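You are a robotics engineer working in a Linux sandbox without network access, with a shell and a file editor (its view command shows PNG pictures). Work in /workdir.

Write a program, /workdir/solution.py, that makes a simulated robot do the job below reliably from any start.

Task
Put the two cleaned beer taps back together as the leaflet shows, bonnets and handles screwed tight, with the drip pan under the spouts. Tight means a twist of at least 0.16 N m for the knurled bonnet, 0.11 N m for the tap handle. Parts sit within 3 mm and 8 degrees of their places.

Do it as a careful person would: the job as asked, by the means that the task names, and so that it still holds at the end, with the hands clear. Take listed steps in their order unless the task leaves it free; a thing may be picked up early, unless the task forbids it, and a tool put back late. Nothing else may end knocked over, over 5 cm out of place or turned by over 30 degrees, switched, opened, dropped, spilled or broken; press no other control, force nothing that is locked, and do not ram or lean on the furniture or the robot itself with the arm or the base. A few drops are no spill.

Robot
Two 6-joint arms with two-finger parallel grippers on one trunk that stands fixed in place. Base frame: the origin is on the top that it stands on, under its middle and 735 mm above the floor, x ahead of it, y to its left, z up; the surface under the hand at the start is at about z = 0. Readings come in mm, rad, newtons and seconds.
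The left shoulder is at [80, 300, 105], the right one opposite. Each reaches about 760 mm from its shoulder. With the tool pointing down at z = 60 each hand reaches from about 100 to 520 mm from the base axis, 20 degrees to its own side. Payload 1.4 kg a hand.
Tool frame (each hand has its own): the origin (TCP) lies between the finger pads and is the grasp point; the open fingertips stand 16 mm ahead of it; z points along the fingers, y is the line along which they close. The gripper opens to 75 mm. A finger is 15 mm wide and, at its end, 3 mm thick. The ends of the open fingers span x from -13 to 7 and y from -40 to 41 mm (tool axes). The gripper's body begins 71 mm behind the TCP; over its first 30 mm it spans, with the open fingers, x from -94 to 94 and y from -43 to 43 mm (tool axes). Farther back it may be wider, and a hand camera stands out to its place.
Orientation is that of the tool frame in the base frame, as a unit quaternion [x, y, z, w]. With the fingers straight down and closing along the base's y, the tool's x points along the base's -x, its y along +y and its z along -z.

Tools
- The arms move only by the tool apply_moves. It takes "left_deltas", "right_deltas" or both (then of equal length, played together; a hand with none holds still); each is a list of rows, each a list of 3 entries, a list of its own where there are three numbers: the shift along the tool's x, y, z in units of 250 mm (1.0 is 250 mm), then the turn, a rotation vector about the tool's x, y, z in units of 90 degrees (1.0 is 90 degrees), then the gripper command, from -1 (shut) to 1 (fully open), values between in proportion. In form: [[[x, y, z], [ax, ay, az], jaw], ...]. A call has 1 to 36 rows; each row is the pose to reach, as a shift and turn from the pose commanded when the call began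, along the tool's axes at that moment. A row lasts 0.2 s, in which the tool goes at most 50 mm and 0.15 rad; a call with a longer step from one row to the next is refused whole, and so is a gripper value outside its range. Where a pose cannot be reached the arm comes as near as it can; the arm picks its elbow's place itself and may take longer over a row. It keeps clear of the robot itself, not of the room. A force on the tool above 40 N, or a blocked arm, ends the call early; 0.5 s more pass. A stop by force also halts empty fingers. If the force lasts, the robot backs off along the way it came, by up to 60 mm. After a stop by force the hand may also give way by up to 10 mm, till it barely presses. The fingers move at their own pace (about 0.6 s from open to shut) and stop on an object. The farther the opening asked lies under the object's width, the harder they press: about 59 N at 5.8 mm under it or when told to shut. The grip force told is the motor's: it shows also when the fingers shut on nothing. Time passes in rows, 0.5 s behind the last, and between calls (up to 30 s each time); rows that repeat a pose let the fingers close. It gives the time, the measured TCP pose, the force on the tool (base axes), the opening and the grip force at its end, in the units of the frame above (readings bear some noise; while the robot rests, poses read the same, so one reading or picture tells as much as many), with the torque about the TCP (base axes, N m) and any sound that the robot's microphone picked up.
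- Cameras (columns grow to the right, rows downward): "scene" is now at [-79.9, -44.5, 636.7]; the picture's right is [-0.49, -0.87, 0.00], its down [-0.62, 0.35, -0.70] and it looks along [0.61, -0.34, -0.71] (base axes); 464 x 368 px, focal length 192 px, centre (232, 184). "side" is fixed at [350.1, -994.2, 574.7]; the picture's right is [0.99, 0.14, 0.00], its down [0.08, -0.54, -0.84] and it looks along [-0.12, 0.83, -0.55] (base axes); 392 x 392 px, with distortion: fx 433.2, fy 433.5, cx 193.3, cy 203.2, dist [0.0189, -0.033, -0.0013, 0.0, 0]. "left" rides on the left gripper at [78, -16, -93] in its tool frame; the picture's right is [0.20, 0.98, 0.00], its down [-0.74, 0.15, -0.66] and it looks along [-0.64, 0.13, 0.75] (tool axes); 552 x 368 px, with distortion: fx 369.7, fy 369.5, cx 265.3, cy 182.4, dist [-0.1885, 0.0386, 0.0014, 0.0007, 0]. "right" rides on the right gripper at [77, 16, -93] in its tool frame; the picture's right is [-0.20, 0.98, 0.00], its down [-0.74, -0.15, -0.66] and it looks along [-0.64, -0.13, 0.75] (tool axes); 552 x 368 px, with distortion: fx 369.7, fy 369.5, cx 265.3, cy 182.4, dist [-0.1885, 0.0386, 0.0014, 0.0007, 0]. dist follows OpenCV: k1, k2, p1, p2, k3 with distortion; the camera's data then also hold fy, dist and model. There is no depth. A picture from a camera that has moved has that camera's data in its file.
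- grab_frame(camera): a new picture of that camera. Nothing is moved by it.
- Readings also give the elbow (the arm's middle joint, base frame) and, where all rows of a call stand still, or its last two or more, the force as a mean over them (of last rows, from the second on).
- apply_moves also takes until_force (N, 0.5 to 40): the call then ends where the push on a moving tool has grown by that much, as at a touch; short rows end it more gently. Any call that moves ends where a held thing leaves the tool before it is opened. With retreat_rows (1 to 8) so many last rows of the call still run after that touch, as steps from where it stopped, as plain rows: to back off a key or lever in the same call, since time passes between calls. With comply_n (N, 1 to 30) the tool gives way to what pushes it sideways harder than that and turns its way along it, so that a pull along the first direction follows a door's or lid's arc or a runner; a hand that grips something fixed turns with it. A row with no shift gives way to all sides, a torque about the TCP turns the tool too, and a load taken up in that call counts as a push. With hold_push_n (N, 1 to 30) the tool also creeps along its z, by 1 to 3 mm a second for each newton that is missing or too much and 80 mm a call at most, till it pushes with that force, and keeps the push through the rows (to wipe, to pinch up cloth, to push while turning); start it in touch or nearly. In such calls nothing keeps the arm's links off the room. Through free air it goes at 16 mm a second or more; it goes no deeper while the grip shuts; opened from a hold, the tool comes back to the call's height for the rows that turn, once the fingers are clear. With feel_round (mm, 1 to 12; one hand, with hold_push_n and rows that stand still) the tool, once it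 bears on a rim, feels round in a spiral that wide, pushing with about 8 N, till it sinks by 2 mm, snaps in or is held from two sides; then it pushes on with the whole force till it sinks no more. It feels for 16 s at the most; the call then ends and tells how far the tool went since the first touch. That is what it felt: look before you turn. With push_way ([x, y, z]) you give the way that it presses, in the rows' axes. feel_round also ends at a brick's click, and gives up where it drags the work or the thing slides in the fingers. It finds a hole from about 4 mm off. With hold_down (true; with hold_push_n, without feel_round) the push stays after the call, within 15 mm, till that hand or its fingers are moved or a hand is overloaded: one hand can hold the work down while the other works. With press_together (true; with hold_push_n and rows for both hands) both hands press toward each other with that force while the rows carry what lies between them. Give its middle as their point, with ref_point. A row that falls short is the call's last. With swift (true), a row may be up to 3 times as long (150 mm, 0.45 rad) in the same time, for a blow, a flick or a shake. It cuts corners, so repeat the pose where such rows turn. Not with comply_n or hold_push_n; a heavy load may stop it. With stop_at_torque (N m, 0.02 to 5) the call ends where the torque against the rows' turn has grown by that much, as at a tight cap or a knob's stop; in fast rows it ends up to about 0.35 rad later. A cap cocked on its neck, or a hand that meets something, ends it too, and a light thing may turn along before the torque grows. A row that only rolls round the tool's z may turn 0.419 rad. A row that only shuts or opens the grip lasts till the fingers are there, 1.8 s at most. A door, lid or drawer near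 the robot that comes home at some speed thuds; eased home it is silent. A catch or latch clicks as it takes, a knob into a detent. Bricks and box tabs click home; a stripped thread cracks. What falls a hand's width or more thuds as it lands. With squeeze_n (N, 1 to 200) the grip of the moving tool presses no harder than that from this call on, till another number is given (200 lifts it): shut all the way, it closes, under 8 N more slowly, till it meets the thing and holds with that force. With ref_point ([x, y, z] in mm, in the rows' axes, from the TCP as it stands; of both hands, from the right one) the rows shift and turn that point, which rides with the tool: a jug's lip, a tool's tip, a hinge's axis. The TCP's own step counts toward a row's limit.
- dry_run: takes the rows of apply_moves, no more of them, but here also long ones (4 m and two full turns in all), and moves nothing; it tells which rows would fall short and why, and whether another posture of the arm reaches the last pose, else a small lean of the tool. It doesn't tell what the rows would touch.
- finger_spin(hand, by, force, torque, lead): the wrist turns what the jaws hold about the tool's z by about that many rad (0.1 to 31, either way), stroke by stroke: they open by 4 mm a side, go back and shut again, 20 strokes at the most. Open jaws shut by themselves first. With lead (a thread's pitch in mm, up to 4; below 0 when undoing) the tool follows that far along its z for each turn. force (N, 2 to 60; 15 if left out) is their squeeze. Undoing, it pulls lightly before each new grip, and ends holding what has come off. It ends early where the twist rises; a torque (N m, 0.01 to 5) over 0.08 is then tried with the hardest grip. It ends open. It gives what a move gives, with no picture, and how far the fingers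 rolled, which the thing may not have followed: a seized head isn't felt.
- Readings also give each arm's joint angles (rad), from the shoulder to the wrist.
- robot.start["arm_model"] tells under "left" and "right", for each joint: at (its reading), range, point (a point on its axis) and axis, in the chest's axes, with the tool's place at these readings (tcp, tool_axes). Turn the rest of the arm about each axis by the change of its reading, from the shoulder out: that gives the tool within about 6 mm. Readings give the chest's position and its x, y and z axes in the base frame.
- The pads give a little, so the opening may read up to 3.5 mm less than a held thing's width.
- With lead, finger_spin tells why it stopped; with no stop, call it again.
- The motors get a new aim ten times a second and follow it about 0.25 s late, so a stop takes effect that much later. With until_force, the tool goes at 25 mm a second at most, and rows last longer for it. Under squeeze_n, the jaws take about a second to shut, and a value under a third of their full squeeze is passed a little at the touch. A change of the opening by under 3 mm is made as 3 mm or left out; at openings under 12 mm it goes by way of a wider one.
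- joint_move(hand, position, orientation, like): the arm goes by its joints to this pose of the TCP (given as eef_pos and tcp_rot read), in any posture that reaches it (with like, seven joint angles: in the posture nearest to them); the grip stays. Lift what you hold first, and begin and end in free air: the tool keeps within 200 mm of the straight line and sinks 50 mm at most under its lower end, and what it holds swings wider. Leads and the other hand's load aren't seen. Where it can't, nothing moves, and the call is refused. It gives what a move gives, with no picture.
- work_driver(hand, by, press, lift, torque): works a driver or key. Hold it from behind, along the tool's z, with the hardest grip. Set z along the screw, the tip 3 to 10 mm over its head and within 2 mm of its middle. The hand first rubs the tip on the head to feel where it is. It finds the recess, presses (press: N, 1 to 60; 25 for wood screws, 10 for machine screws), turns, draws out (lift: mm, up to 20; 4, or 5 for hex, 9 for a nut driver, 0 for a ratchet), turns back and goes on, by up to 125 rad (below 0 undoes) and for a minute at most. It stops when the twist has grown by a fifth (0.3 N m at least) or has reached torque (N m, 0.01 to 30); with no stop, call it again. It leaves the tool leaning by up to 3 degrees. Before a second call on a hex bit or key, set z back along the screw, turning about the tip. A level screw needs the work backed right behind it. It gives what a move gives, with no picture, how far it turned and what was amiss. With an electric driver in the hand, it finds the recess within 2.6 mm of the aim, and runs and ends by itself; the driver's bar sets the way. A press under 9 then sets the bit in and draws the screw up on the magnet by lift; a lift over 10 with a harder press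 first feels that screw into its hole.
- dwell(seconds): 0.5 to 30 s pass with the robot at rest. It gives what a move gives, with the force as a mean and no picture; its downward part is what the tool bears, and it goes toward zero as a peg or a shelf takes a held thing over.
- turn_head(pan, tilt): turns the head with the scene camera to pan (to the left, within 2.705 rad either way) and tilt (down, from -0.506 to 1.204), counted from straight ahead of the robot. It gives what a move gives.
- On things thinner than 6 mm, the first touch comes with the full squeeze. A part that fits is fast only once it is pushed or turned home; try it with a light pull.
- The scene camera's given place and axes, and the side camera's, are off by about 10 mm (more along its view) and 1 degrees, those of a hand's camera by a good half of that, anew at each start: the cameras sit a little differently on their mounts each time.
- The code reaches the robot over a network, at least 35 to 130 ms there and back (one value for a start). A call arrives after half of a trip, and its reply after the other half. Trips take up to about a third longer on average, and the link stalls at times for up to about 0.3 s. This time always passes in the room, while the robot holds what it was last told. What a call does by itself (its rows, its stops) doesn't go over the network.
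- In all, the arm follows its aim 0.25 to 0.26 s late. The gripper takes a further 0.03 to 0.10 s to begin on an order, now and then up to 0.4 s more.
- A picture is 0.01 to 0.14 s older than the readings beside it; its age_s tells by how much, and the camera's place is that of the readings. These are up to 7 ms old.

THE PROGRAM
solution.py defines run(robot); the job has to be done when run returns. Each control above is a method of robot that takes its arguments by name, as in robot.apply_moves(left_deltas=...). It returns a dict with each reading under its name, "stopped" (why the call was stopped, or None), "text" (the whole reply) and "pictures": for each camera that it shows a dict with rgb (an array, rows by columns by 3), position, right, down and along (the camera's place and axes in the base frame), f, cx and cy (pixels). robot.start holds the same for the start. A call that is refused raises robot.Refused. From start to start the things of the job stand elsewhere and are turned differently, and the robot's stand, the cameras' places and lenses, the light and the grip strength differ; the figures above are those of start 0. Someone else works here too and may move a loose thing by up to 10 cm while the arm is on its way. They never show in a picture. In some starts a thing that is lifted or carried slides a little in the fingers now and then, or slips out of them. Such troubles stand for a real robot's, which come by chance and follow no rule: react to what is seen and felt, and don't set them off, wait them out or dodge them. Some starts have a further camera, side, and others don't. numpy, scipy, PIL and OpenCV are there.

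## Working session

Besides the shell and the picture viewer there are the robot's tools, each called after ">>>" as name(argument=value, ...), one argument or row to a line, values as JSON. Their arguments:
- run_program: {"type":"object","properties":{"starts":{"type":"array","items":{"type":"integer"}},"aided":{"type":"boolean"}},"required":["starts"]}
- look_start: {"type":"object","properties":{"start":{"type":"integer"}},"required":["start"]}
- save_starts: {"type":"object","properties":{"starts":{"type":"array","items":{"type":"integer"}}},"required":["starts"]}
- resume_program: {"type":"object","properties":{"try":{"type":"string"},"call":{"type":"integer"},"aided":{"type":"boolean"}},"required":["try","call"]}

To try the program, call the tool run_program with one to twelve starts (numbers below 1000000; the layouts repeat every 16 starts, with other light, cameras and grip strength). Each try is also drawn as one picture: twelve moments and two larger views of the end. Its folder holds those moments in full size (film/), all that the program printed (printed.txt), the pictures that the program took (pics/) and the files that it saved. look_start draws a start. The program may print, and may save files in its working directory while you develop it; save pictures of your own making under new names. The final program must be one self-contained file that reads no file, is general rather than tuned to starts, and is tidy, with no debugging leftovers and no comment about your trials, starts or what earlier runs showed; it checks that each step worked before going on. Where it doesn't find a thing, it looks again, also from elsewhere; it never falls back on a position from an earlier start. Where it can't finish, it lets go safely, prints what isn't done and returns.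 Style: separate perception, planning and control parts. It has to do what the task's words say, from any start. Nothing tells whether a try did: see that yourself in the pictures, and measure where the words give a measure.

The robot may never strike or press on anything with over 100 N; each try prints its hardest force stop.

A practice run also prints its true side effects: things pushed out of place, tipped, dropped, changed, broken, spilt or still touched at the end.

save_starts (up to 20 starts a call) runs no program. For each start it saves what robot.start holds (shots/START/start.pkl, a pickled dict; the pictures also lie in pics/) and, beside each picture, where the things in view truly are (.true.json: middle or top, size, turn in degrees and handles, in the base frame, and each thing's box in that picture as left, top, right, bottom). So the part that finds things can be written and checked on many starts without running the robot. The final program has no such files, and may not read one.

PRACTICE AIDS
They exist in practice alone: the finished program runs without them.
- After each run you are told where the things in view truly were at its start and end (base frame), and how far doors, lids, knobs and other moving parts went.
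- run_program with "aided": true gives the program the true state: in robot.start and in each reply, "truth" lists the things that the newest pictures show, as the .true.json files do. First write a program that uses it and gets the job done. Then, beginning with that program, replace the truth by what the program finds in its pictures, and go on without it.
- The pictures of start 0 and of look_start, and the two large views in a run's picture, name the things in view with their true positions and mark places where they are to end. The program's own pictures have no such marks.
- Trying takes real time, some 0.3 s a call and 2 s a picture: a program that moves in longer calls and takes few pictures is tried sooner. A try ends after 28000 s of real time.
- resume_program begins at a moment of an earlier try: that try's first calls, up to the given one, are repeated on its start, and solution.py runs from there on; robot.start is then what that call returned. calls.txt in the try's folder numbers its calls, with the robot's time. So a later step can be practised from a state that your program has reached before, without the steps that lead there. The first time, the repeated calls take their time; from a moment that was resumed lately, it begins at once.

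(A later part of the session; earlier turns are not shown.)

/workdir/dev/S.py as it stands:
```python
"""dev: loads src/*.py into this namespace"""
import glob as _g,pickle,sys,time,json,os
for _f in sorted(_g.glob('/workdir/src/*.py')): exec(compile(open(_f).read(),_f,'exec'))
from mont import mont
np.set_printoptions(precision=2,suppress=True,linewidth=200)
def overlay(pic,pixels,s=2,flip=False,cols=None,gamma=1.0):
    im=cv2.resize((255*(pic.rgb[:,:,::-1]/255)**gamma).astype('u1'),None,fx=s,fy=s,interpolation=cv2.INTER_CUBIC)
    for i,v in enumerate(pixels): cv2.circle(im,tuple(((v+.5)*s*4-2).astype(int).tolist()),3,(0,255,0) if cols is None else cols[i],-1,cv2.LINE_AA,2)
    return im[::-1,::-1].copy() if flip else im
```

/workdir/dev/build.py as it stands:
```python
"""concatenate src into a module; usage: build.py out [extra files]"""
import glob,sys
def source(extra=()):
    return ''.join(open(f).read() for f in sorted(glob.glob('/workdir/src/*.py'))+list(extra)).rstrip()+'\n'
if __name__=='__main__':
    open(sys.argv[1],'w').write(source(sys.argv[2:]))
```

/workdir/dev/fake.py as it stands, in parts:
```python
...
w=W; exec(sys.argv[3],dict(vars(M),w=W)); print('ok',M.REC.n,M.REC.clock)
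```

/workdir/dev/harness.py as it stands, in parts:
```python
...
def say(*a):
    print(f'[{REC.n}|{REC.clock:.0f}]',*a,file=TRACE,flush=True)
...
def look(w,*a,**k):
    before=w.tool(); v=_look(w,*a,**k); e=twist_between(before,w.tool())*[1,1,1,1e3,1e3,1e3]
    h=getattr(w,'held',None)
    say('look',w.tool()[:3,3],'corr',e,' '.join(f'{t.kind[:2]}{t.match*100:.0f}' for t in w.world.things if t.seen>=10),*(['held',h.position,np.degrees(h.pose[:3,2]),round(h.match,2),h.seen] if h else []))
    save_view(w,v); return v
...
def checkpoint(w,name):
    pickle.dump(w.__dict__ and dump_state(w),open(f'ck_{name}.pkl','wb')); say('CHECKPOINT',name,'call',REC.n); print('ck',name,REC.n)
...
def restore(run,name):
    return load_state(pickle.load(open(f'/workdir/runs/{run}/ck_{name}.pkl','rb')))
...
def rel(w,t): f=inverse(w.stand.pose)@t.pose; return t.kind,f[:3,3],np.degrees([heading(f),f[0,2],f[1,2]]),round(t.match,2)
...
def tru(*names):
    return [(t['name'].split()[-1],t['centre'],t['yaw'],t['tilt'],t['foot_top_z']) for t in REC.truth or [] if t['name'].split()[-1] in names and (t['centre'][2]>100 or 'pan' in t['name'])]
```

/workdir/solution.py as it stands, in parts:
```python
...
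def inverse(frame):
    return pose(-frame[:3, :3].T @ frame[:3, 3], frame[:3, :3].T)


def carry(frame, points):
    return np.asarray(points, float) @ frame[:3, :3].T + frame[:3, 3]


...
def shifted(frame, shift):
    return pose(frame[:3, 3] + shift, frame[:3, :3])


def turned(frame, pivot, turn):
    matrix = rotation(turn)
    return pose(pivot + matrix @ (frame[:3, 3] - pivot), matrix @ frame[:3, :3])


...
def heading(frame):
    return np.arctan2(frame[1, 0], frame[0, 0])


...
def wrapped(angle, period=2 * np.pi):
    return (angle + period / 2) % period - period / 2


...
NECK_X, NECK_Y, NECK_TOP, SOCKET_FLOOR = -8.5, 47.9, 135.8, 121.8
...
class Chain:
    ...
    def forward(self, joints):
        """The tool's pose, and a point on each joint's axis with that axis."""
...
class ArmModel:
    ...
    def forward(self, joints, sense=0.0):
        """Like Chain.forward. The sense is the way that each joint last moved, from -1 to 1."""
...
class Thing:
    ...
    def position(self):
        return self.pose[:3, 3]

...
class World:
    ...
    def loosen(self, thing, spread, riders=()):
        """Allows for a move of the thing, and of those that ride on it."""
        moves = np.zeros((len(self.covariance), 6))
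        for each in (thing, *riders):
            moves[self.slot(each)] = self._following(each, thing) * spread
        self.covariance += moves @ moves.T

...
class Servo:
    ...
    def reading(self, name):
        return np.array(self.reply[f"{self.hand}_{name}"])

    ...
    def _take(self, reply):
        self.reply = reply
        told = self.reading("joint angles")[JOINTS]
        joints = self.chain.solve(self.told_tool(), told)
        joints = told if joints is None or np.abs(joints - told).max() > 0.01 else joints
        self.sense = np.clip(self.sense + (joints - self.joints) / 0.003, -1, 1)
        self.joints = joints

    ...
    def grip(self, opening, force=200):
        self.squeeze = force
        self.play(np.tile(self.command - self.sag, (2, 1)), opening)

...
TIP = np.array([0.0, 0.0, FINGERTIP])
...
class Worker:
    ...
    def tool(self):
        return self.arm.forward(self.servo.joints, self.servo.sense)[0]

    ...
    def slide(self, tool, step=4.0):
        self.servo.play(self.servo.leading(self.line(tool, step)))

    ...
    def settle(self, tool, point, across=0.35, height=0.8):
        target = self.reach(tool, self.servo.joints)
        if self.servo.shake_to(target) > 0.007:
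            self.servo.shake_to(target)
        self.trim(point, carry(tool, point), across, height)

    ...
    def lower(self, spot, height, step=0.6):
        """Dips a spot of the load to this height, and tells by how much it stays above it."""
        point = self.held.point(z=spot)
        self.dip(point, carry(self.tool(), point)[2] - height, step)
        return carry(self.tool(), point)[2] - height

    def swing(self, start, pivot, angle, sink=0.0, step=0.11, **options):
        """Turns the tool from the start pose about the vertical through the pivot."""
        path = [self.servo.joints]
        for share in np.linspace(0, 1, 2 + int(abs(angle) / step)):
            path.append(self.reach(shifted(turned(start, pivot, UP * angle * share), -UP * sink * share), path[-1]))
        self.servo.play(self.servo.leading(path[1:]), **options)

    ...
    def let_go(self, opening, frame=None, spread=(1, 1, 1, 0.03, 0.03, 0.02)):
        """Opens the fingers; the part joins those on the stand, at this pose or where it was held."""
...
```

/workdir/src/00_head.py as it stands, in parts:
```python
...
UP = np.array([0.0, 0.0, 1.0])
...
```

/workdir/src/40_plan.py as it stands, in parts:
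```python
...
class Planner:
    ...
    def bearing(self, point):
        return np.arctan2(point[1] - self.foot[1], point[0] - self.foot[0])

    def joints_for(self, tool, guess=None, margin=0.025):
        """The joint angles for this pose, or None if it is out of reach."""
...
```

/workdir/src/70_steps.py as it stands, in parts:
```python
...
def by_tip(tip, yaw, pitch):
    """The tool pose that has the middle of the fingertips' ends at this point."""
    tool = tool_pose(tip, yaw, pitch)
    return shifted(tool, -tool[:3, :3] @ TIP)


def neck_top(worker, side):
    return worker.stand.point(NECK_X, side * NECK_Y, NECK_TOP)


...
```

View /workdir/runs/015_start2/film.png

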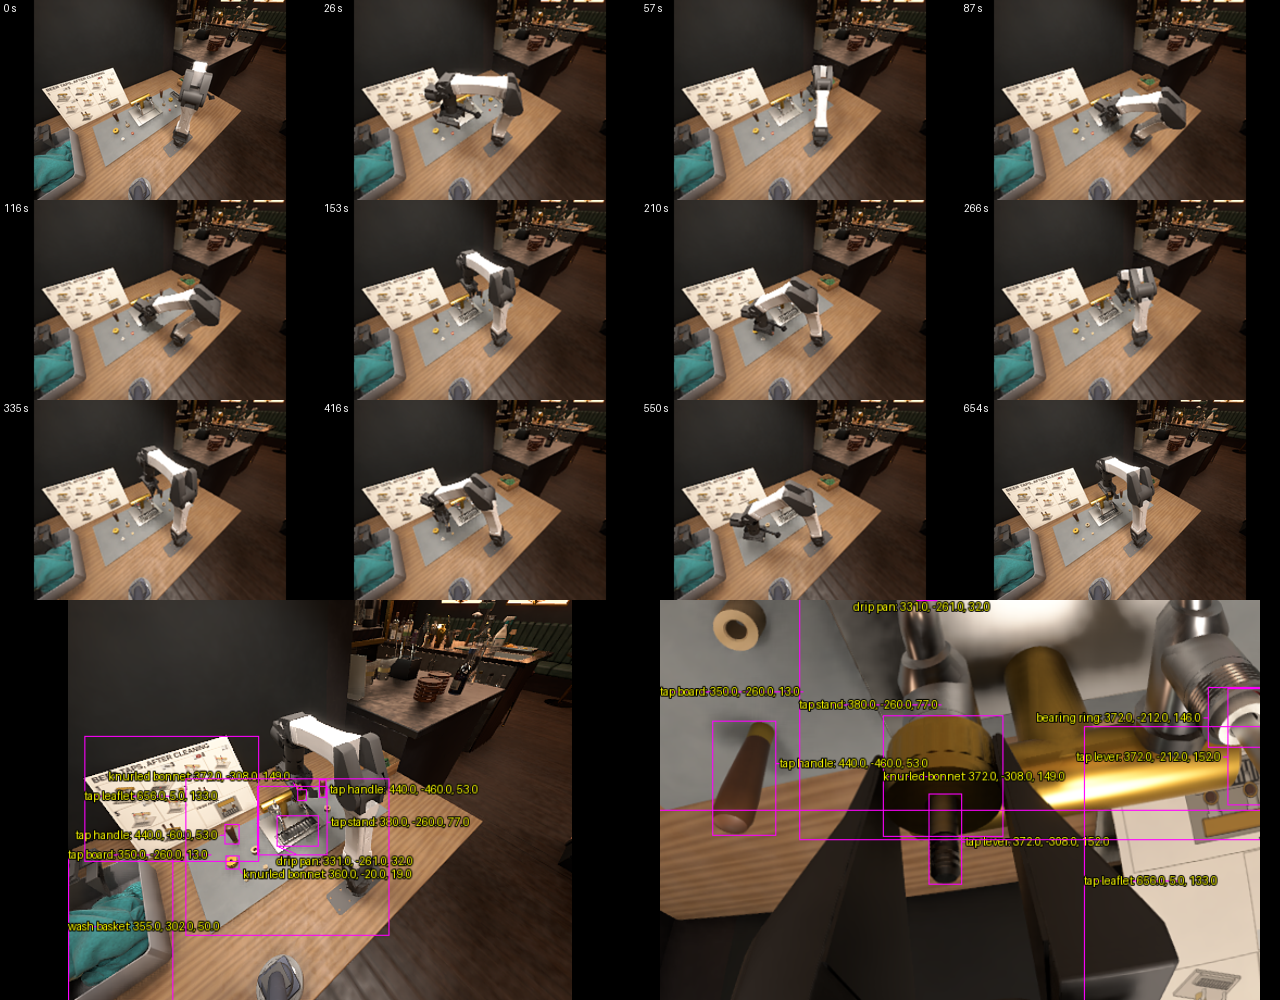

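```bash
cd /workdir && cut -c1-400 runs/015_start2/trace.txt | grep -v shake | tail -n +151; grep -c shake runs/015_start2/trace.txt; grep -n -B1 -A12 '^\[5[2-9]|' runs/015_start2/trace.txt | cut -c1-150 | head -30; cat src/30_picture.py | sed -n 1,170p
```

```text
[197|628] dip 14.418214145826283 at [-10.9 -48.4 182.8] F [-1.8  0.8  0.2]
[198|628] look [ 364.1 -314.3  185.3] corr [ 0.   0.2  0.  -1.  -0.1  0.9] st75 ha83 ho83 le78 ri57 ri82 held [ 0.7  0.  18.7] [-13.1  -0.2 -55.8] 0.79 145
[199|634] dip 14.456357569461403 at [ -6.6 -48.3 167.7] F [-5.3  0.3 -3.7]
[199|634] bonnet short -0.6560005986381157
[200|634] look [ 368.3 -314.7  170.4] corr [-0.2 -0.2 -0.  -0.4  0.7 -0.8] st76 ha83 ho83 le78 ri68 ri81 held [ 0.7  0.1 18.7] [-13.2  -0.3 -55.8] 0.78 145
[201|637] glide err [-0.   1.   1.   0.4 -9.   4.2] F [3.6 0.5 1.3]
[203|643] trim 1 [-0.12, -0.06, 0.27]
[204|646] dip 3.742378656864986 at [ -9.1 -47.8 140.5] F [-2.4  0.7 -2. ]
[205|646] look [ 365.4 -313.3  159. ] corr [-0.1  0.6 -0.   0.6  0.3  2.2] st78 ha83 ho83 le47 le75 ri82 held [ 0.8  0.1 18.7] [-13.2  -0.3 -55.8] 0.74 145
[206|649] trim 1 [-0.07, -0.06, -0.21]
[207|649] look [ 365.4 -314.2  159. ] corr [-0.  -0.2 -0.2 -0.7  0.7 -0.1] st79 ha83 ho83 le55 le73 ri80 held [ 0.8  0.1 18.7] [-13.3  -0.3 -55.7] 0.68 145
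[208|654] dip 10.923134694762098 at [ -8.3 -48.  129.6] F [-4.2 -0.6 -2.7]
[208|654] bonnet short 0.08637052942617629
[209|654] look [ 367.  -314.5  148.4] corr [ 0.  -0.3  0.1  0.1 -0.2 -1.3] st79 ha83 ho81 le60 le82 ri79 held [ 0.9  0.1 18.7] [-13.1  -0.3 -55.8] 0.75 146
[209|654] [('lever', [372.0, -212.0, 152.0], -90.0, 0, [121.0, 183.0]), ('ring', [372.0, -212.0, 146.0], -118.0, 0, [143.0, 149.0]), ('lever', [372.0, -308.0, 152.0], -90.0, 0, [121.0, 183.0]), ('bonnet', [372.0, -308.0, 149.0], -57.0, 1, [138.0, 159.0])]
[209|654] CHECKPOINT bonnet call 209
58
52-[51|354] look [ 367.1 -313.7  170.5] corr [ 0.2  0.2 -0.1  0.3 -0.1  0.4] st79 bo81 ha83 ho83 se34 se84 held [ 3.1  0.2 22.9] [-10.8  -0.1 -56.3] 0
53:[52|357]   shake [ 0.  -0.   0.  -4.6  2.8 -0. ] sag [ 0.  -1.2 -3.8 -2.7  1.2 -2.3]
54:[53|360]   shake [-0.  -0.   0.  -1.5 -0.3 -0. ] sag [ 0.  -1.2 -3.8 -2.7  1.2 -2.3]
55:[54|363]   shake [-0.   0.  -0.   0.1 -1.   0. ] sag [ 0.  -1.2 -3.8 -2.7  1.2 -2.3]
56:[55|366]   shake [ 0.  -0.   0.  -4.2  0.   0. ] sag [ 0.  -1.2 -3.8 -4.9  1.2 -2.3]
57:[56|368]   shake [-0.  -0.   0.   2.1 -0.   0. ] sag [ 0.  -1.2 -3.8 -4.8  1.2 -2.3]
58:[56|368] trim 5 [-0.93, 0.24, -0.2]
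59:[57|368] look [ 367.8 -314.3  170.6] corr [ 0.1  0.1 -0.1 -0.2 -0.2  0.5] st78 bo80 ha83 ho83 se36 se83 held [ 3.1  0.2 22.9] [-10.9   0.  -56.3] 0
60:[58|371]   shake [-0.   0.  -0.   3.3  0.7 -0. ] sag [ 0.  -1.2 -3.8 -3.5  1.2 -2.3]
61:[59|374]   shake [ 0.  -0.   0.   1.5  0.1  0. ] sag [ 0.  -1.2 -3.8 -3.5  1.2 -2.3]
62-[60|377]   shake [-0.   0.  -0.   4.3 -1.3 -0. ] sag [ 0.  -1.2 -3.8 -1.1  1.2 -2.3]
63-[61|380]   shake [-0.  -0.   0.  -3.   2.8  0. ] sag [ 0.  -1.2 -3.8 -2.2  2.  -2.3]
64-[62|383]   shake [-0.  -0.   0.  -0.  -1.2 -0. ] sag [ 0.  -1.2 -3.8 -2.2  2.  -2.3]
65-[62|383] trim 5 [0.04, 0.13, 0.11]
66-[63|388] dip 12.597269072252729 at [ -8.1 -48.3 117.8] F [-3.7 -0.3  0.4]
67-[63|388] lever short 1.228426464305599
68-[64|390] dip 5.827180414314853 at [ -7.6 -48.3 131.6] F [-5.1  0.6 -1. ]
69-[64|390] lever short 1.5733910495769692
70-[65|390] look [ 370.2 -314.6  155.1] corr [-0.3 -0.1  0.2 -0.3  0.1 -0.5] st78 bo78 ha83 ho82 se83 held [ 3.1  0.1 22.9] [-10.9  -0.  -56.2] 0.66 8
71-[66|392] grip (30,) 30.0 0.0
72-[67|392] look [ 370.7 -314.9  153. ] corr [ 0.2 -0.2  0.  -0.1 -0.6 -0.5] st77 bo81 ha82 ho82 se84 le57
73-[68|393] slide err [-0.8 -0.  -1.6  0.6 10.6  0.1] F [-7.6  0.5 -4.9]
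# ======================================================================================
# Perception: pictures and edges
# ======================================================================================

class Picture:
    """One camera picture with its lens."""

    def __init__(self, data):
        self.rgb = np.asarray(data["rgb"], np.float32)
        self.sharp = cv2.GaussianBlur(self.rgb, (0, 0), 0.6)
        self.size = np.array(self.rgb.shape[1::-1])
        self.focal = np.array([data["f"], data.get("fy", data["f"])])
        self.centre = np.array([data["cx"], data["cy"]])
        self.distortion = np.asarray(data.get("dist", np.zeros(5)), float)
        axes = np.array([data["right"], data["down"], data["along"]]).T
        self.told_pose = pose(data["position"], Rotation.from_matrix(axes).as_matrix())
        self._edge_maps = None

    def project(self, camera, points):
        local = (points - camera[:3, 3]) @ camera[:3, :3]
        depth = np.maximum(local[..., 2], 1.0)
        return self.through_lens(local[..., 0] / depth, local[..., 1] / depth)

    def through_lens(self, x, y):
        squared = np.minimum(x * x + y * y, 2.0)
        k1, k2, p1, p2, k3 = self.distortion
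        scale = 1 + squared * (k1 + squared * (k2 + squared * k3))
        bent = np.stack([x * scale + 2 * p1 * x * y + p2 * (squared + 2 * x * x),
                         y * scale + 2 * p2 * x * y + p1 * (squared + 2 * y * y)], -1)
        return bent * self.focal + self.centre

    def holds(self, pixels, border=3):
        return ((pixels >= border) & (pixels < self.size - 1 - border)).all(-1)

    def rays(self, camera, pixels):
        lens = np.array([[self.focal[0], 0, self.centre[0]], [0, self.focal[1], self.centre[1]], [0, 0, 1]])
        flat = cv2.undistortPoints(np.array(pixels, float).reshape(-1, 1, 2), lens, self.distortion).reshape(-1, 2)
        return np.c_[flat, np.ones(len(flat))] @ camera[:3, :3].T

    def edges_across(self, pixels, normals, reach):
        """Along each normal: the offsets at which the picture has an edge, and how clear each is (0 to 1)."""
        steps = np.arange(-reach - 1, reach + 1.01, 0.5)
        profiles = 0
        for side in (-1, 0, 1):
            spots = (pixels + side * normals[:, ::-1] * [-1, 1])[:, None] + steps[:, None] * normals[:, None]
            profiles = profiles + cv2.remap(self.sharp, spots.astype(np.float32), None, cv2.INTER_CUBIC, borderMode=cv2.BORDER_REPLICATE)
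        slope = np.linalg.norm(profiles[:, 4:] - profiles[:, :-4], axis=2) / 6
        before, here, after = slope[:, :-2], slope[:, 1:-1], slope[:, 2:]
        peak = (here > before) & (here >= after) & (here > 2.0)
        offsets = steps[3:-3] + 0.25 * (before - after) / np.where(peak, before - 2 * here + after, -np.inf)
        return offsets, peak * here / (here + 8)

    def edge_maps(self):
        """How clearly each pixel lies on an edge, for eight directions of the edge's normal."""
        if self._edge_maps is None:
            soft = cv2.GaussianBlur(self.rgb, (0, 0), 1.3)
            dx, dy = cv2.Sobel(soft, -1, 1, 0, scale=1 / 8), cv2.Sobel(soft, -1, 0, 1, scale=1 / 8)
            xx, xy, yy = (dx * dx).sum(2), (dx * dy).sum(2), (dy * dy).sum(2)
            slopes = np.array([np.sqrt(np.maximum(xx * c * c + 2 * xy * c * s + yy * s * s, 0))
                               for c, s in zip(np.cos(np.arange(8) * np.pi / 8), np.sin(np.arange(8) * np.pi / 8))], np.float32)
            clear = np.maximum(slopes - np.roll(slopes, 4, axis=0), 0)
            self._edge_maps = clear / (clear + 4)
        return self._edge_maps

    def edge_score(self, pixels, normals, covered=None):
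        """The mean edge clarity under outlines (last axis: their points); unseen points count a little."""
        directions = np.round(np.arctan2(normals[..., 1], normals[..., 0]) / (np.pi / 8)).astype(int) % 8
        seen = self.holds(pixels, 1)
        columns, rows = np.moveaxis(np.clip(pixels + 0.5, 0, self.size - 1).astype(int), -1, 0)
        if covered is not None:
            seen &= ~covered[rows, columns]
        return np.where(seen, self.edge_maps()[directions, rows, columns], 0.12).mean(-1)


class Outline:
    """Points on the visible edges of shapes, as a camera sees them."""

    def __init__(self, picture, camera, points, tangents, owners=None):
        self.points = points
        self.owners = np.zeros(len(points), int) if owners is None else owners
        self.pixels = picture.project(camera, points)
        slopes = np.stack([picture.project(camera, points + 0.01 * axis) - self.pixels for axis in np.eye(3)], -1) / 0.01
        along = unit(np.einsum("nij,nj->ni", slopes, tangents))
        self.normals = along[:, ::-1] * [1, -1]
        self.gradients = np.einsum("ni,nij->nj", self.normals, slopes)

    def __len__(self):
        return len(self.points)

    def keep(self, chosen):
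        for name in ("points", "owners", "pixels", "normals", "gradients"):
            setattr(self, name, getattr(self, name)[chosen])
        return self

    def keep_seen(self, picture, covered=None):
        self.keep(picture.holds(self.pixels))
        if covered is not None:
            self.keep(~covered[self.pixels[:, 1].astype(int), self.pixels[:, 0].astype(int)])
        return self

    def motion(self, pivot):
        """How far each edge point moves across itself, in pixels, per twist of its shape about the pivot."""
        return np.c_[self.gradients, cross(self.points - pivot, self.gradients)]


def nearest_edges(edges, expected, blur):
    """The edge near each expected offset, and the trust (0 to 1) that there is one."""
    offsets, clarity = edges
    weights = clarity * np.exp(-0.5 * ((offsets - expected[:, None]) / blur) ** 2)
    total = weights.sum(1)
    return (weights * offsets).sum(1) / np.maximum(total, 1e-12), total / (total + 0.15)


def clarity_near(picture, outline, shifts):
    """The mean edge clarity under the outline, for each shift of it in pixels."""
    offsets, clarity = picture.edges_across(outline.pixels, outline.normals, 5)
    expected = (np.array(shifts, float) @ outline.normals.T)[..., None]
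    return np.minimum((clarity * np.exp(-0.5 * ((offsets - expected) / 0.7) ** 2)).sum(2), 1).mean(1)


def fit_to_edges(outline_at, picture, covariance, blurs, start=None):
    """Finds the change of some parameters that lays an outline on the picture's edges.

    outline_at(change) gives the outline, its motion per parameter and each point's weight.
    Returns the change, its covariance, the last outline and the trust in each of its points.
    """
    change = np.zeros(len(covariance)) if start is None else start.copy()
    prior = information = np.linalg.inv(covariance)
    for blur in blurs:
        outline, motion, weights = outline_at(change)
        trust, step = np.zeros(len(outline)), np.zeros(len(change))
        if not len(outline):
            break
        edges = picture.edges_across(outline.pixels, outline.normals, int(2.5 * blur + 2))
        for _ in range(6):
            offsets, trust = nearest_edges(edges, motion @ step, blur)
            weighted = motion.T * (trust * weights / min(blur, 1.5) ** 2)
            information = prior + weighted @ motion
            step = np.linalg.solve(information, weighted @ offsets - prior @ change)
        change = change + step
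    return change, np.linalg.inv(information), outline, trust


def search_edges(picture, outline, motion, weights, covariance, starts=150):
    """The change of parameters, sought from many starts a few pixels apart, that lays an outline on the most edges."""
    values, vectors = np.linalg.eigh(covariance)
    root = vectors * np.sqrt(np.maximum(values, 0))
    _, sizes, ways = np.linalg.svd(motion @ root / np.sqrt(len(motion)), full_matrices=False)
    ways, sizes = root @ ways[sizes > 0.25].T, sizes[sizes > 0.25]
    basis, rows, reach = motion @ ways, np.arange(len(motion)), 20
    offsets, clarity = picture.edges_across(outline.pixels, outline.normals, reach + 0.5)
    steps = np.arange(-reach, reach + 0.1, 0.5)
    trials = np.random.default_rng(0).normal(size=(starts, len(sizes))) * np.minimum(1, 3.5 / sizes) * np.linspace(0, 1.4, starts)[:, None]
    products = (basis[:, :, None] * basis[:, None]).reshape(len(basis), -1)
    for blur in (2.0, 1.3, 0.8):
        kernel = np.exp(-0.5 * ((steps[:, None] - steps) / blur) ** 2)
        total = clarity @ kernel
        nearest, trust = (clarity * offsets) @ kernel / np.maximum(total, 1e-9), weights[:, None] * total / (total + 0.15)
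        for _ in range(5):
            columns = np.clip(np.round((trials @ basis.T + reach) * 2).astype(int), 0, len(steps) - 1)
            trusted = trust[rows, columns]
            information = (trusted @ products).reshape(starts, len(sizes), len(sizes)) + np.eye(len(sizes))
            trials = np.linalg.solve(information, ((trusted * nearest[rows, columns]) @ basis)[..., None])[..., 0]
    return ways @ trials[(np.minimum(total[rows, columns], 1) @ weights - 0.1 * (trials ** 2).sum(1)).argmax()]
```

```bash
cd /workdir && cat src/36_search.py src/32_fingers.py; cat dev/sv.py dev/fake.py dev/tr.py
```

```text
# ======================================================================================
# Perception: searching by colour
# ======================================================================================

def ramp(values, low, high):
    return np.clip((values - low) / (high - low), 0, 1)


def sample(image, picture, pixels, covered=None):
    """The image's values at these pixels; NaN where they can't be seen."""
    columns, rows = np.moveaxis(np.clip(pixels + 0.5, 0, picture.size - 1).astype(int), -1, 0)
    seen = picture.holds(pixels, 1)
    if covered is not None:
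        seen &= ~covered[rows, columns]
    values = image[rows, columns]
    return np.where(seen.reshape(seen.shape + (1,) * (values.ndim - seen.ndim)), values, np.nan)


def mean_seen(values, share=0.6):
    """The mean over the last axis; NaN where too few values were seen."""
    count = np.isfinite(values).sum(-1)
    return np.where(count >= share * values.shape[-1], np.nansum(values, -1) / np.maximum(count, 1), np.nan)


def board_grid(board, step, margin=0.0):
    half = np.array(BOARD_SIZE[:2]) / 2 + margin
    return carry(board, grid(np.arange(-half[0], half[0], step), np.arange(-half[1], half[1], step)))


def colour_cues(picture, camera, board, covered=None):
    """Maps from 0 to 1 of the things' colours, judged against the grey of the board."""
    logs = np.log(picture.sharp + 6)
    greys = sample(logs, picture, picture.project(camera, board_grid(board, 8, -25)), covered)
    greys = greys[np.isfinite(greys[:, 0])]
    if len(greys) < 10:
        return None
    logs = logs - np.median(greys, axis=0)
    light, red, yellow = logs.mean(2), logs[..., 0] - logs[..., 1], logs[..., 1] - logs[..., 2]
    return {
        "red": ramp(red - np.maximum(yellow, 0), 0.35, 0.65),
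        "white": ramp(light, 0.15, 0.35) * ramp(red + yellow, 0.55, 0.4),
        "brass": ramp(yellow - 0.5 * red, 0.35, 0.55),
        "dark wood": ramp(red, 0.2, 0.32) * ramp(red, 0.85, 0.65) * ramp(yellow - red, 0.1, -0.02) * ramp(light, 0.1, -0.15),
        "light wood": ramp(yellow, 0.12, 0.22) * ramp(red, 0.05, 0.13) * ramp(yellow, 0.7, 0.5) * ramp(light, -0.6, -0.3),
        "dark": ramp(light, -0.4, -0.8) * ramp(np.hypot(red, yellow), 0.3, 0.2),
        "grey": ramp(np.hypot(red, yellow), 0.2, 0.1) * ramp(light, 0.45, 0.25) * ramp(light, -1.3, -0.9),
    }


def best_places(scores, places, least, apart, most=4):
    scores, found = np.nan_to_num(scores, nan=-1.0), []
    while len(found) < most and len(scores) and scores.max() > least:
        best = scores.argmax()
        found.append((scores[best], places[best]))
        scores = np.where(np.linalg.norm(places - places[best], axis=1) < apart, -1.0, scores)
    return found


def contrast(cue, picture, camera, places, inside, outside, covered=None):
    """For a shape at each place: how much more of the cue lies on its inside points than on those around it."""
    means = [mean_seen(sample(cue, picture, picture.project(camera, places[:, None] + points), covered)) for points in (inside, outside)]
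    return means[0] - means[1]


def find_board_and_stand(picture):
    """The rough poses of the board and the stand in the work frame, from an overview picture; or None."""
    camera = shifted(picture.told_pose, -UP * BOARD_SIZE[2])
    logs = np.log(cv2.GaussianBlur(picture.rgb, (0, 0), 1.2) + 6)
    greyness = np.clip(logs[..., 2] - logs[..., 0], -0.6, 0.1)

    def border(inset):
        x, y = np.array(BOARD_SIZE[:2]) / 2 - inset
        return np.vstack([grid([-x, x], np.linspace(-y, y, 9)), grid(np.linspace(-x, x, 6)[1:-1], [-y, y])])

    def best_pose(cue, places, yaws, inside, outside):
        scores = np.array([contrast(cue, picture, camera, places, carry(upright(0, yaw), inside), carry(upright(0, yaw), outside)) for yaw in yaws])
        yaw, place = np.unravel_index(np.nan_to_num(scores, nan=-1.0).argmax(), scores.shape)
        return scores[yaw, place], upright(places[place], yaws[yaw])

    yaws = np.radians(np.arange(-48, 49, 6))
    _, board = best_pose(greyness, grid(np.arange(200, 601, 20), np.arange(-600, 601, 20)), yaws, border(30), border(-30))
    near = np.arange(-32, 33, 4)
    score, board = best_pose(greyness, board[:3, 3] + grid(near, near), heading(board) + np.radians(np.arange(-6, 7)), border(8), border(-8))
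    cues = colour_cues(picture, camera, board)
    if not score > 0.1 or cues is None:
        return None
    places = board_grid(board, 3, -50)
    brass = np.vstack([grid([55], np.linspace(-68, 68, 8), 100), np.linspace([50, 0, 30], [50, 0, 75], 5)])
    places = places[mean_seen(sample(cues["brass"], picture, picture.project(camera, places[:, None] + brass))) > 0.25]
    score, stand = best_by_edges(picture, camera, "stand", places, heading(board) + np.radians(np.arange(-30, 31, 3)))
    return (board, stand) if score > 0.2 else None


def best_by_edges(picture, camera, kind, places, yaws, covered=None):
    """The score and the pose, among these places and headings, at which a thing's edges suit the picture best."""
    best = (0.0, None)
    middle = places.mean(0) if len(places) else None
    for yaw in yaws if len(places) else ():
        frame = upright(middle, yaw)
        eye = carry(inverse(frame), camera[:3, 3])
        points, tangents = (np.vstack(each) for each in zip(*[solid.edges(eye, 3.0) for solid in SOLIDS[kind]]))
        shown = ~np.any([solid.hides(points, eye) for solid in SOLIDS[kind]], axis=0)
        thinned = slice(None, None, max(1, shown.sum() // 120))
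        points, tangents = points[shown][thinned] @ frame[:3, :3].T, unit(tangents[shown][thinned]) @ frame[:3, :3].T
        pixels = picture.project(camera, places[:, None] + points)
        normals = (picture.project(camera, places[:, None] + points + tangents) - pixels)[..., ::-1] * [1, -1]
        scores = picture.edge_score(pixels, normals, covered)
        if scores.max() > best[0]:
            best = (scores.max(), upright(places[scores.argmax()], yaw))
    return best


# For each small part: its colour, points within it, points on the board around it, and the height of its base.
PATTERNS = {
    "seal": ("red", circle(7.4, 3.5), circle(17, 0), PEG_TOP),
    "ring": ("white", circle(6.7, 5.5), circle(17, 0), PEG_TOP),
    "bonnet": ("brass", np.vstack([circle(13, 19), circle(13, 3)]), circle(32, 8), 0.0),
    "holder": ("light wood", np.vstack([circle(11.5, 15), circle(10, 3)]), circle(26, 7), 0.0),
    "handle": ("dark wood", np.vstack([circle(6, z, 4) for z in (26, 36, 46, 56)]), circle(22, 4), 0.0),
}


def candidates(kind, view, camera, board, cues):
    """The poses at which the picture may show a thing of this kind, the likeliest first."""
    def share(colour, points):
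        pixels = view.picture.project(camera, places[:, None] + points)
        return mean_seen(sample(cues[colour], view.picture, pixels, view.covered))

    if kind == "pan":
        places = board_grid(board, 3, 5)
        places = places[share("dark", circle(14, 12)) > 0.25]
        places = places[share("grey", circle(48, 5)) > 0.4]
        score, frame = best_by_edges(view.picture, camera, kind, places, np.radians(np.arange(-90, 90, 4)), view.covered)
        return [frame] if score > 0.4 else []
    colour, inside, outside, height = PATTERNS[kind]
    places = board_grid(board, 2.5, 10) + UP * height
    places = places[share(colour, inside[::3]) > 0.3]
    places = places[share("grey", outside) > 0.55]
    scores = share(colour, inside) - share(colour, outside)
    if kind == "handle":
        ferrule = share("brass", circle(5, 6, 6))
        scores = np.minimum(scores, ferrule) + 0.1 * (scores + ferrule)
    return [upright(place) for _, place in best_places(scores, places, 0.45, 25)]


def discover(world, view, board, kinds):
    """Searches the view for things of these kinds: a known one gains a sighting, a new one joins the world."""
    camera = world.camera(view)
    cues = colour_cues(view.picture, camera, board, view.covered)
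    if cues is None:
        return
    for stand in world.of_kind("stand"):
        steel = silhouette(view.picture, camera, [carry(stand.pose, solid.corners()) for solid in SOLIDS["stand"]], 2)
        for colour in set(cues) - {"red", "grey"}:
            cues[colour][steel] = 0

    def near(things, position, reach):
        return [thing for thing in things if np.linalg.norm((thing.position - position)[:2]) < reach]

    for kind in kinds:
        for frame in candidates(kind, view, camera, board, cues):
            known = [thing for thing in near(world.of_kind(kind), frame[:3, 3], 8) if thing.shows()]
            if not known:
                height = 4.0 if kind in ("seal", "ring") else STANDING[0]
                new = world.add(Thing(kind, frame), (4, 4, height, *STANDING[1:], 0.06 if kind == "pan" else 1e-3))
                world.observe(view, [new])
                rivals = near([thing for thing in world.things if thing is not new], new.position, 70 if kind == "pan" else 18)
                rivals = [thing for thing in rivals if thing.kind == kind or (kind != "pan" and thing.kind != "stand")]
                wins = new.shows() and new.match > max([0.7] + [thing.match + 0.04 for thing in rivals])
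                for thing in rivals if wins else [new]:
                    world.remove(thing)
                known = [new] if wins else []
            for thing in known:
                thing.sightings += 1


def silhouette(picture, camera, hulls, grow=0):
    """The pixels covered by the convex hulls of these sets of points."""
    mask = np.zeros(picture.rgb.shape[:2], np.uint8)
    for points in hulls:
        local = carry(inverse(camera), points)
        hull = cv2.convexHull((local[:, :2] / np.maximum(local[:, 2:], 1)).astype(np.float32))[:, 0]
        border = np.linspace(hull, np.roll(hull, -1, axis=0), 40, axis=1).reshape(-1, 2)
        pixels = picture.through_lens(*np.clip(border, -1.3, 1.3).T)
        cv2.fillPoly(mask, [(pixels * 8).astype(np.int32)], 1, shift=3)
    if grow:
        mask = cv2.dilate(mask, cv2.getStructuringElement(cv2.MORPH_ELLIPSE, (2 * grow + 1, 2 * grow + 1)))
    return mask > 0


def finger_corners(opening, side):
    return (FINGER_CORNERS + [0, opening / 2, 0]) * [1, side, 1]


def finger_hulls(opening):
    return [finger_corners(opening, side)[piece] for side in (1, -1) for piece in FINGER_PIECES] + [PALM.corners()]


def finger_outline(picture, mount, opening):
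    points, tangents = [], []
    for side in (1, -1):
        corners = finger_corners(opening, side)
        for first, second in FINGER_EDGES:
            way = corners[second] - corners[first]
            count = max(3, int(np.linalg.norm(way) / 1.5))
            points.append(corners[first] + np.outer((np.arange(count) + 1) / (count + 1), way))
            tangents.append(np.tile(way, (count, 1)))
    outline = Outline(picture, mount, np.vstack(points), np.vstack(tangents))
    outline.keep(picture.holds(outline.pixels, 5))
    mask = silhouette(picture, mount, finger_hulls(opening))
    inside = [mask[tuple((outline.pixels + gap * outline.normals + 0.5).astype(int).T[::-1])] for gap in (-3, 3)]
    return outline.keep(inside[0] != inside[1])


def best_shift(picture, outline, reach, covered=None, rolls=(0.0,)):
    """How far each outline point moves across itself under the shift and roll that suit the picture best."""
    thinned = slice(None, None, max(1, len(outline) // 250))
    middle = outline.pixels.mean(0)
    sideways = (outline.pixels - middle)[:, ::-1] * [-1, 1]
    steps = np.arange(-(reach // 2) * 2, reach + 1, 2)
    shifts = np.stack(np.meshgrid(steps, steps), -1).reshape(-1, 1, 2)
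    scores = np.array([picture.edge_score((outline.pixels + roll * sideways)[thinned] + shifts, outline.normals[thinned], covered)
                       for roll in rolls])
    roll, shift = np.unravel_index(scores.argmax(), scores.shape)
    return ((shifts[shift] + rolls[roll] * sideways) * outline.normals).sum(1)


def change_for(offsets, motion, covariance):
    """The likeliest change of parameters that moves an outline by about these offsets."""
    weighted = motion.T * (10 / len(offsets))
    return np.linalg.solve(np.linalg.inv(covariance) + weighted @ motion, weighted @ offsets)


def fit_fingers(picture, opening, mount, covariance, depth=None):
    """Refines the camera's pose in the tool frame; with a depth, starts from a wide search that much nearer."""
    def outline_at(change):
        camera = nudged(mount, change)
        outline = finger_outline(picture, camera, opening)
        return outline, -outline.motion(camera[:3, 3]), np.full(len(outline), 0.5)

    start, blurs = np.zeros(6), (2.5, 1.5, 0.8)
    if depth is not None:
        start[:3], blurs = depth * mount[:3, 2], (6, 4) + blurs
        for reach in (40, 12):
            outline, motion, _ = outline_at(start)
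            start += change_for(best_shift(picture, outline, reach, rolls=(-0.03, 0, 0.03)), motion, covariance)
    change, covariance, _, trust = fit_to_edges(outline_at, picture, covariance, blurs, start)
    return trust.mean(), nudged(mount, change), covariance


def find_mount(shots, told_mount):
    """The hand camera's true pose in the tool frame, from (picture, opening) pairs; None if the fingers don't show."""
    covariance = np.diag([7.0] * 3 + [0.01] * 3) ** 2
    fits = [fit_fingers(*shots[0], told_mount, covariance, depth) for depth in range(-18, 19, 6)]
    match, mount, covariance = max(fits, key=lambda fit: fit[0])
    for shot in shots[1:]:
        match, mount, covariance = fit_fingers(*shot, mount, covariance)
    return mount if match > 0.6 else None


"""show saved views: sv.py run cols scale idx[,idx..] [crop x0,y0,x1,y1 in flipped px] [plain]"""
from S import *
import glob
def load(run,n):
    d=pickle.load(open(f'runs/{run}/view{n:04d}.pkl','rb')); f,c,k=d['lens']
    if 'jpg' not in d: d['jpg']=pickle.load(open(f'runs/{run}/pic{n:04d}.pkl','rb'))['rgb']
    d['pic']=Picture(dict(rgb=cv2.imdecode(d['jpg'],1),f=f[0],fy=f[1],cx=c[0],cy=c[1],dist=k,right=d['cam'][:3,0],down=d['cam'][:3,1],along=d['cam'][:3,2],position=d['cam'][:3,3])); return d
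def views(run): return [int(f[-8:-4]) for f in sorted(glob.glob(f'runs/{run}/view*.pkl'))]
def show(run,n,s,crop=None,plain=False):
    d=load(run,n); pic=d['pic']; cov=silhouette(pic,d['mount'],finger_hulls(d['opening']),1); th=list(d['things'])
    if d['held']: th.append((d['held'][0],d['cam']@inverse(d['mount'])@d['held'][1]))
    o=outline_of(pic,d['cam'],th,cov,spacing=5); im=overlay(pic,[] if plain else o.pixels,s,True,[(255,0,255) if d['held'] and k==len(th)-1 else (0,255,0) for k in o.owners],.75)
    if crop=='tip':
        u=pic.size-1-pic.project(d['mount'],np.array([0,0,18.])); crop=[u[0]-90,u[1]-70,u[0]+90,u[1]+80]
    if crop=='tall':
        u=pic.size-1-pic.project(d['mount'],np.array([0,0,18.])); crop=[u[0]-90,68,u[0]+90,368]
    if crop: c=(np.array(crop)*s).astype(int); im=im[max(c[1],0):c[3],max(c[0],0):c[2]].copy()
    cv2.putText(im,str(n),(5,22),0,.8,(0,255,255),2); return im
if __name__=='__main__':
    run=sys.argv[1]; V=views(run); idx=eval('['+sys.argv[4]+']'); idx=[V[i] if i<0 else i for i in idx]; crop=sys.argv[5] if len(sys.argv)>5 else 'all'
    mont([show(run,n,float(sys.argv[3]),None if crop=='all' else crop if crop in('tip','tall') else eval(crop),len(sys.argv)>6) for n in idx],int(sys.argv[2]),1)
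"""kinematic dry run of solution.py's main from a checkpoint (no pictures)"""
import sys,pickle,os,numpy as np
os.makedirs('/workdir/tmp/fake',exist_ok=True); os.chdir('/workdir/tmp/fake'); sys.path.insert(0,'/workdir')
import solution as M
from scipy.spatial.transform import Rotation
class Fake:
    Refused=Exception
    def __init__(s): s.start={}; s.t=0
    def apply_moves(s,right_deltas,**k):
        S=W.servo; T0=S.chain.forward(S.command)[0]; last=T0; q=S.command
        for r in right_deltas:
            T=T0@M.pose(np.array(r[0])*250,M.rotation(np.array(r[1])*np.pi/2)); d=M.twist_between(last,T); assert np.linalg.norm(d[:3])<50 and np.linalg.norm(d[3:])<.15,d; last=T
        q=S.chain.solve(T,q); q=np.clip(S.joints,q-M.FRICTION,q+M.FRICTION) if np.abs(q-S.joints).max()>.03 else q; T=S.chain.forward(q)[0]; s.t+=.2*len(right_deltas)+.5; o=(r[2]+1)*37.5
        return {'text':'','stopped':None,'clock':s.t,'right_eef_pos':T[:3,3],'right_tcp_rot':Rotation.from_matrix(T[:3,:3]).as_quat(),'right_joint angles':np.insert(q,2,0),'right_opening':o if o>1 else 17,'right_finger_force':0,'right_ft_force':np.zeros(3),'right_torque':np.zeros(3)}
M.REC=M.Rec(Fake()); W=M.restore(sys.argv[1],sys.argv[2]); W.riders=getattr(W,'riders',[]); W.held=getattr(W,'held',None); W.servo.chain.high[2]=M.ELBOW_LIMIT
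M.Worker.look=lambda w,*a:None; M.tongue_scores=lambda v,m,l,y:np.cos(2*(y-TY.pop(0))); TY=[1.57]*3+[0]*99
w=W; exec(sys.argv[3],dict(vars(M),w=W)); print('ok',M.REC.n,M.REC.clock)
"""trace excerpt: tr.py run from to [grep]"""
import sys,re
for l in open(f'runs/{sys.argv[1]}/trace.txt'):
    m=re.match(r'\[(\d+)\|',l)
    if m and int(sys.argv[2])<=int(m[1])<=int(sys.argv[3]) and (len(sys.argv)<5 or re.search(sys.argv[4],l)):
        l=re.sub(r' (bo|ha|ho|ri)\d\d','',l.rstrip()) if 'look' in l else l.rstrip()
        print(re.sub(r'\[ +','[',re.sub(r' +',' ',l))[:200])
```

```bash
cd /workdir
cat > tmp/r1.py <<'E'
print(w.servo.chain.low,w.servo.chain.high, w.arm.errors[:6])
for side in (-1,1):
  c=neck_top(w,side); b=w.plan.bearing(c); print('side',side,np.degrees(b),np.linalg.norm((c-w.plan.foot)[:2]))
  for tipz in (128,134,140,170,200,236):
    s=''
    for p in (0,3,6,9,12,16,20,25,30,35,40,50,60):
      ys=np.radians(np.arange(-150,151,5)); ok=[w.plan.joints_for(by_tip(c*[1,1,0]+UP*tipz,b+y,np.radians(p)),margin=0.04) is not None for y in ys]
      if not ok[30]: continue
      lo=hi=30
      while lo>0 and ok[lo-1]: lo-=1
      while hi<60 and ok[hi+1]: hi+=1
      s+=f' p{p}:{np.degrees(ys[lo]):.0f}..{np.degrees(ys[hi]):.0f}'
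    print(tipz,s)
E
python dev/fake.py 015_start2 bonnet "$(cat tmp/r1.py)"; PYTHONPATH=$PYTHONPATH:dev python dev/sv.py 015_start2 3 1.0 145,177,198,205,209 all plain
```

```text
[-2.6 -1.5  0.  -1.5  0.  -2.1] [3.  2.1 2.9 1.5 3.1 2.1] [-0.   0.   0.  -0.   0.  -0.1]
side -1 -2.6183193153713753 310.43849901738497
128  p0:-115..125 p3:-115..120 p6:-115..115 p9:-105..105 p12:-95..95 p16:-95..90 p20:-90..90 p25:-85..85 p30:-85..85 p35:-80..80 p40:-80..80 p50:-75..75 p60:-70..70
134  p3:-115..120 p6:-100..100 p9:-95..95 p12:-90..90 p16:-90..85 p20:-85..85 p25:-85..85 p30:-80..80 p35:-80..80 p40:-80..80 p50:-75..75 p60:-70..70
140  p3:-90..85 p6:-85..85 p9:-85..85 p12:-85..85 p16:-85..85 p20:-80..80 p25:-80..80 p30:-80..80 p35:-80..80 p40:-75..75 p50:-75..75 p60:-70..70
170  p9:-20..20 p12:-45..45 p16:-60..60 p20:-65..65 p25:-65..65 p30:-70..70 p35:-70..70 p40:-70..70 p50:-70..70 p60:-65..65
200  p16:-25..20 p20:-40..40 p25:-50..50 p30:-55..55 p35:-60..60 p40:-60..60 p50:-60..60 p60:-60..60
236  p25:-25..25 p30:-40..40 p35:-45..45 p40:-50..50 p50:-55..55 p60:-55..55
side 1 14.693213355651816 321.75829909216293
128  p3:-115..120 p6:-115..110 p9:-100..100 p12:-95..95 p16:-90..90 p20:-90..90 p25:-85..85 p30:-85..85 p35:-80..80 p40:-80..80 p50:-75..75 p60:-75..70
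134  p3:-115..115 p6:-95..95 p9:-90..90 p12:-90..90 p16:-85..85 p20:-85..85 p25:-85..80 p30:-80..80 p35:-80..80 p40:-80..80 p50:-75..75 p60:-70..70
140  p3:-55..25 p6:-80..80 p9:-80..80 p12:-80..80 p16:-80..80 p20:-80..80 p25:-80..80 p30:-80..80 p35:-80..80 p40:-75..75 p50:-75..75 p60:-70..70
170  p12:-45..45 p16:-55..55 p20:-65..60 p25:-65..65 p30:-70..70 p35:-70..70 p40:-70..70 p50:-70..70 p60:-65..65
200  p16:-20..20 p20:-40..40 p25:-50..50 p30:-55..55 p35:-60..60 p40:-60..60 p50:-65..65 p60:-65..60
236  p25:-25..25 p30:-40..40 p35:-45..45 p40:-50..50 p50:-55..55 p60:-60..60
ok 0 0
```

View /workdir/tmp/m.png

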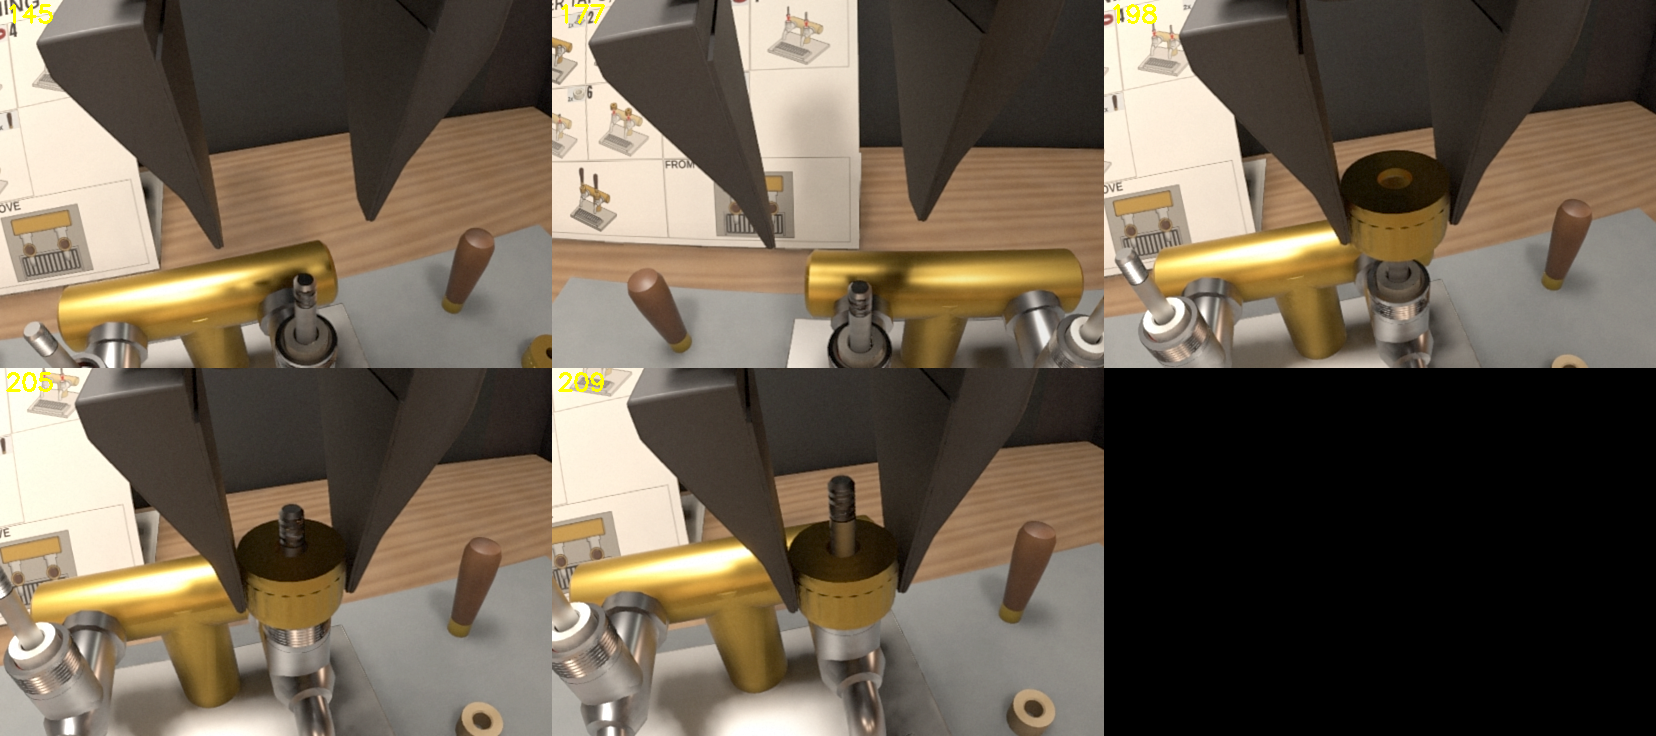

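```bash
cd /workdir && cat > dev/e5.py <<'E'
def st(w,tag):
    S=w.servo; say(tag,'lag',(S.command-S.joints)*1e3,'F',S.reading('ft_force'),'T',np.round(S.reading('torque'),2).tolist(),'tip',carry(inverse(w.stand.pose)@w.tool(),TIP),tru('bonnet'))
def resync(w):
    S=w.servo; t=S.chain.forward(S.joints)[0]
    r=S.robot.joint_move(hand=S.hand,position=t[:3,3].tolist(),orientation=Rotation.from_matrix(t[:3,:3]).as_quat().tolist()); S.command=S.joints.copy(); S._take(r); say('resync',r['text'][:200],(S.command-S.joints)*1e3)
def main(robot):
    w=restore('015_start2','bonnet'); S=w.servo
    c=neck_top(w,-1); b=w.plan.bearing(c); pitch=np.radians(12)
    say('short',w.lower(0,NECK_TOP-10)); w.look(); st(w,'pressed')
    t=w.tool()
    for k in range(2):
        w.swing(turned(t,c,-UP*0.65*k),c,-0.65,0.3); st(w,'first'); w.look(); st(w,'')
    bonnet=w.let_go(46,None,(0.5,0.5,1,0.01,0.01,1e-3))
    tight=0
    for n in range(12):
        w.swing(w.tool(),c,2.6,0); w.world.loosen(bonnet,(0,0,1,0,0,0)); w.look(); say(*rel(w,bonnet))
        c=neck_top(w,-1); tip=c*[1,1,0]+UP*(bonnet.position[2]+4)
        start=by_tip(tip,b+1.3,pitch); w.settle(start,TIP,0.7,1.0); S.grip(0,15); st(w,f'gripped {n}')
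        try:
            w.swing(start,c,-2.6,0.7,stop_at_torque=0.2)
        except Trouble as e:
            say(e,S.reply['text']); tight+=1
        st(w,'turned'); say('yaw',np.degrees(wrapped(heading(w.tool())+np.pi-b)))
        S.grip(46); w.look(); st(w,'opened')
        if tight: break
    checkpoint(w,'tight')
    w.slide(shifted(w.tool(),UP*45)); resync(w); w.look(); say(*rel(w,bonnet))
E
python dev/build.py solution.py dev/harness.py dev/e5.py
```

```text
(no output)
```

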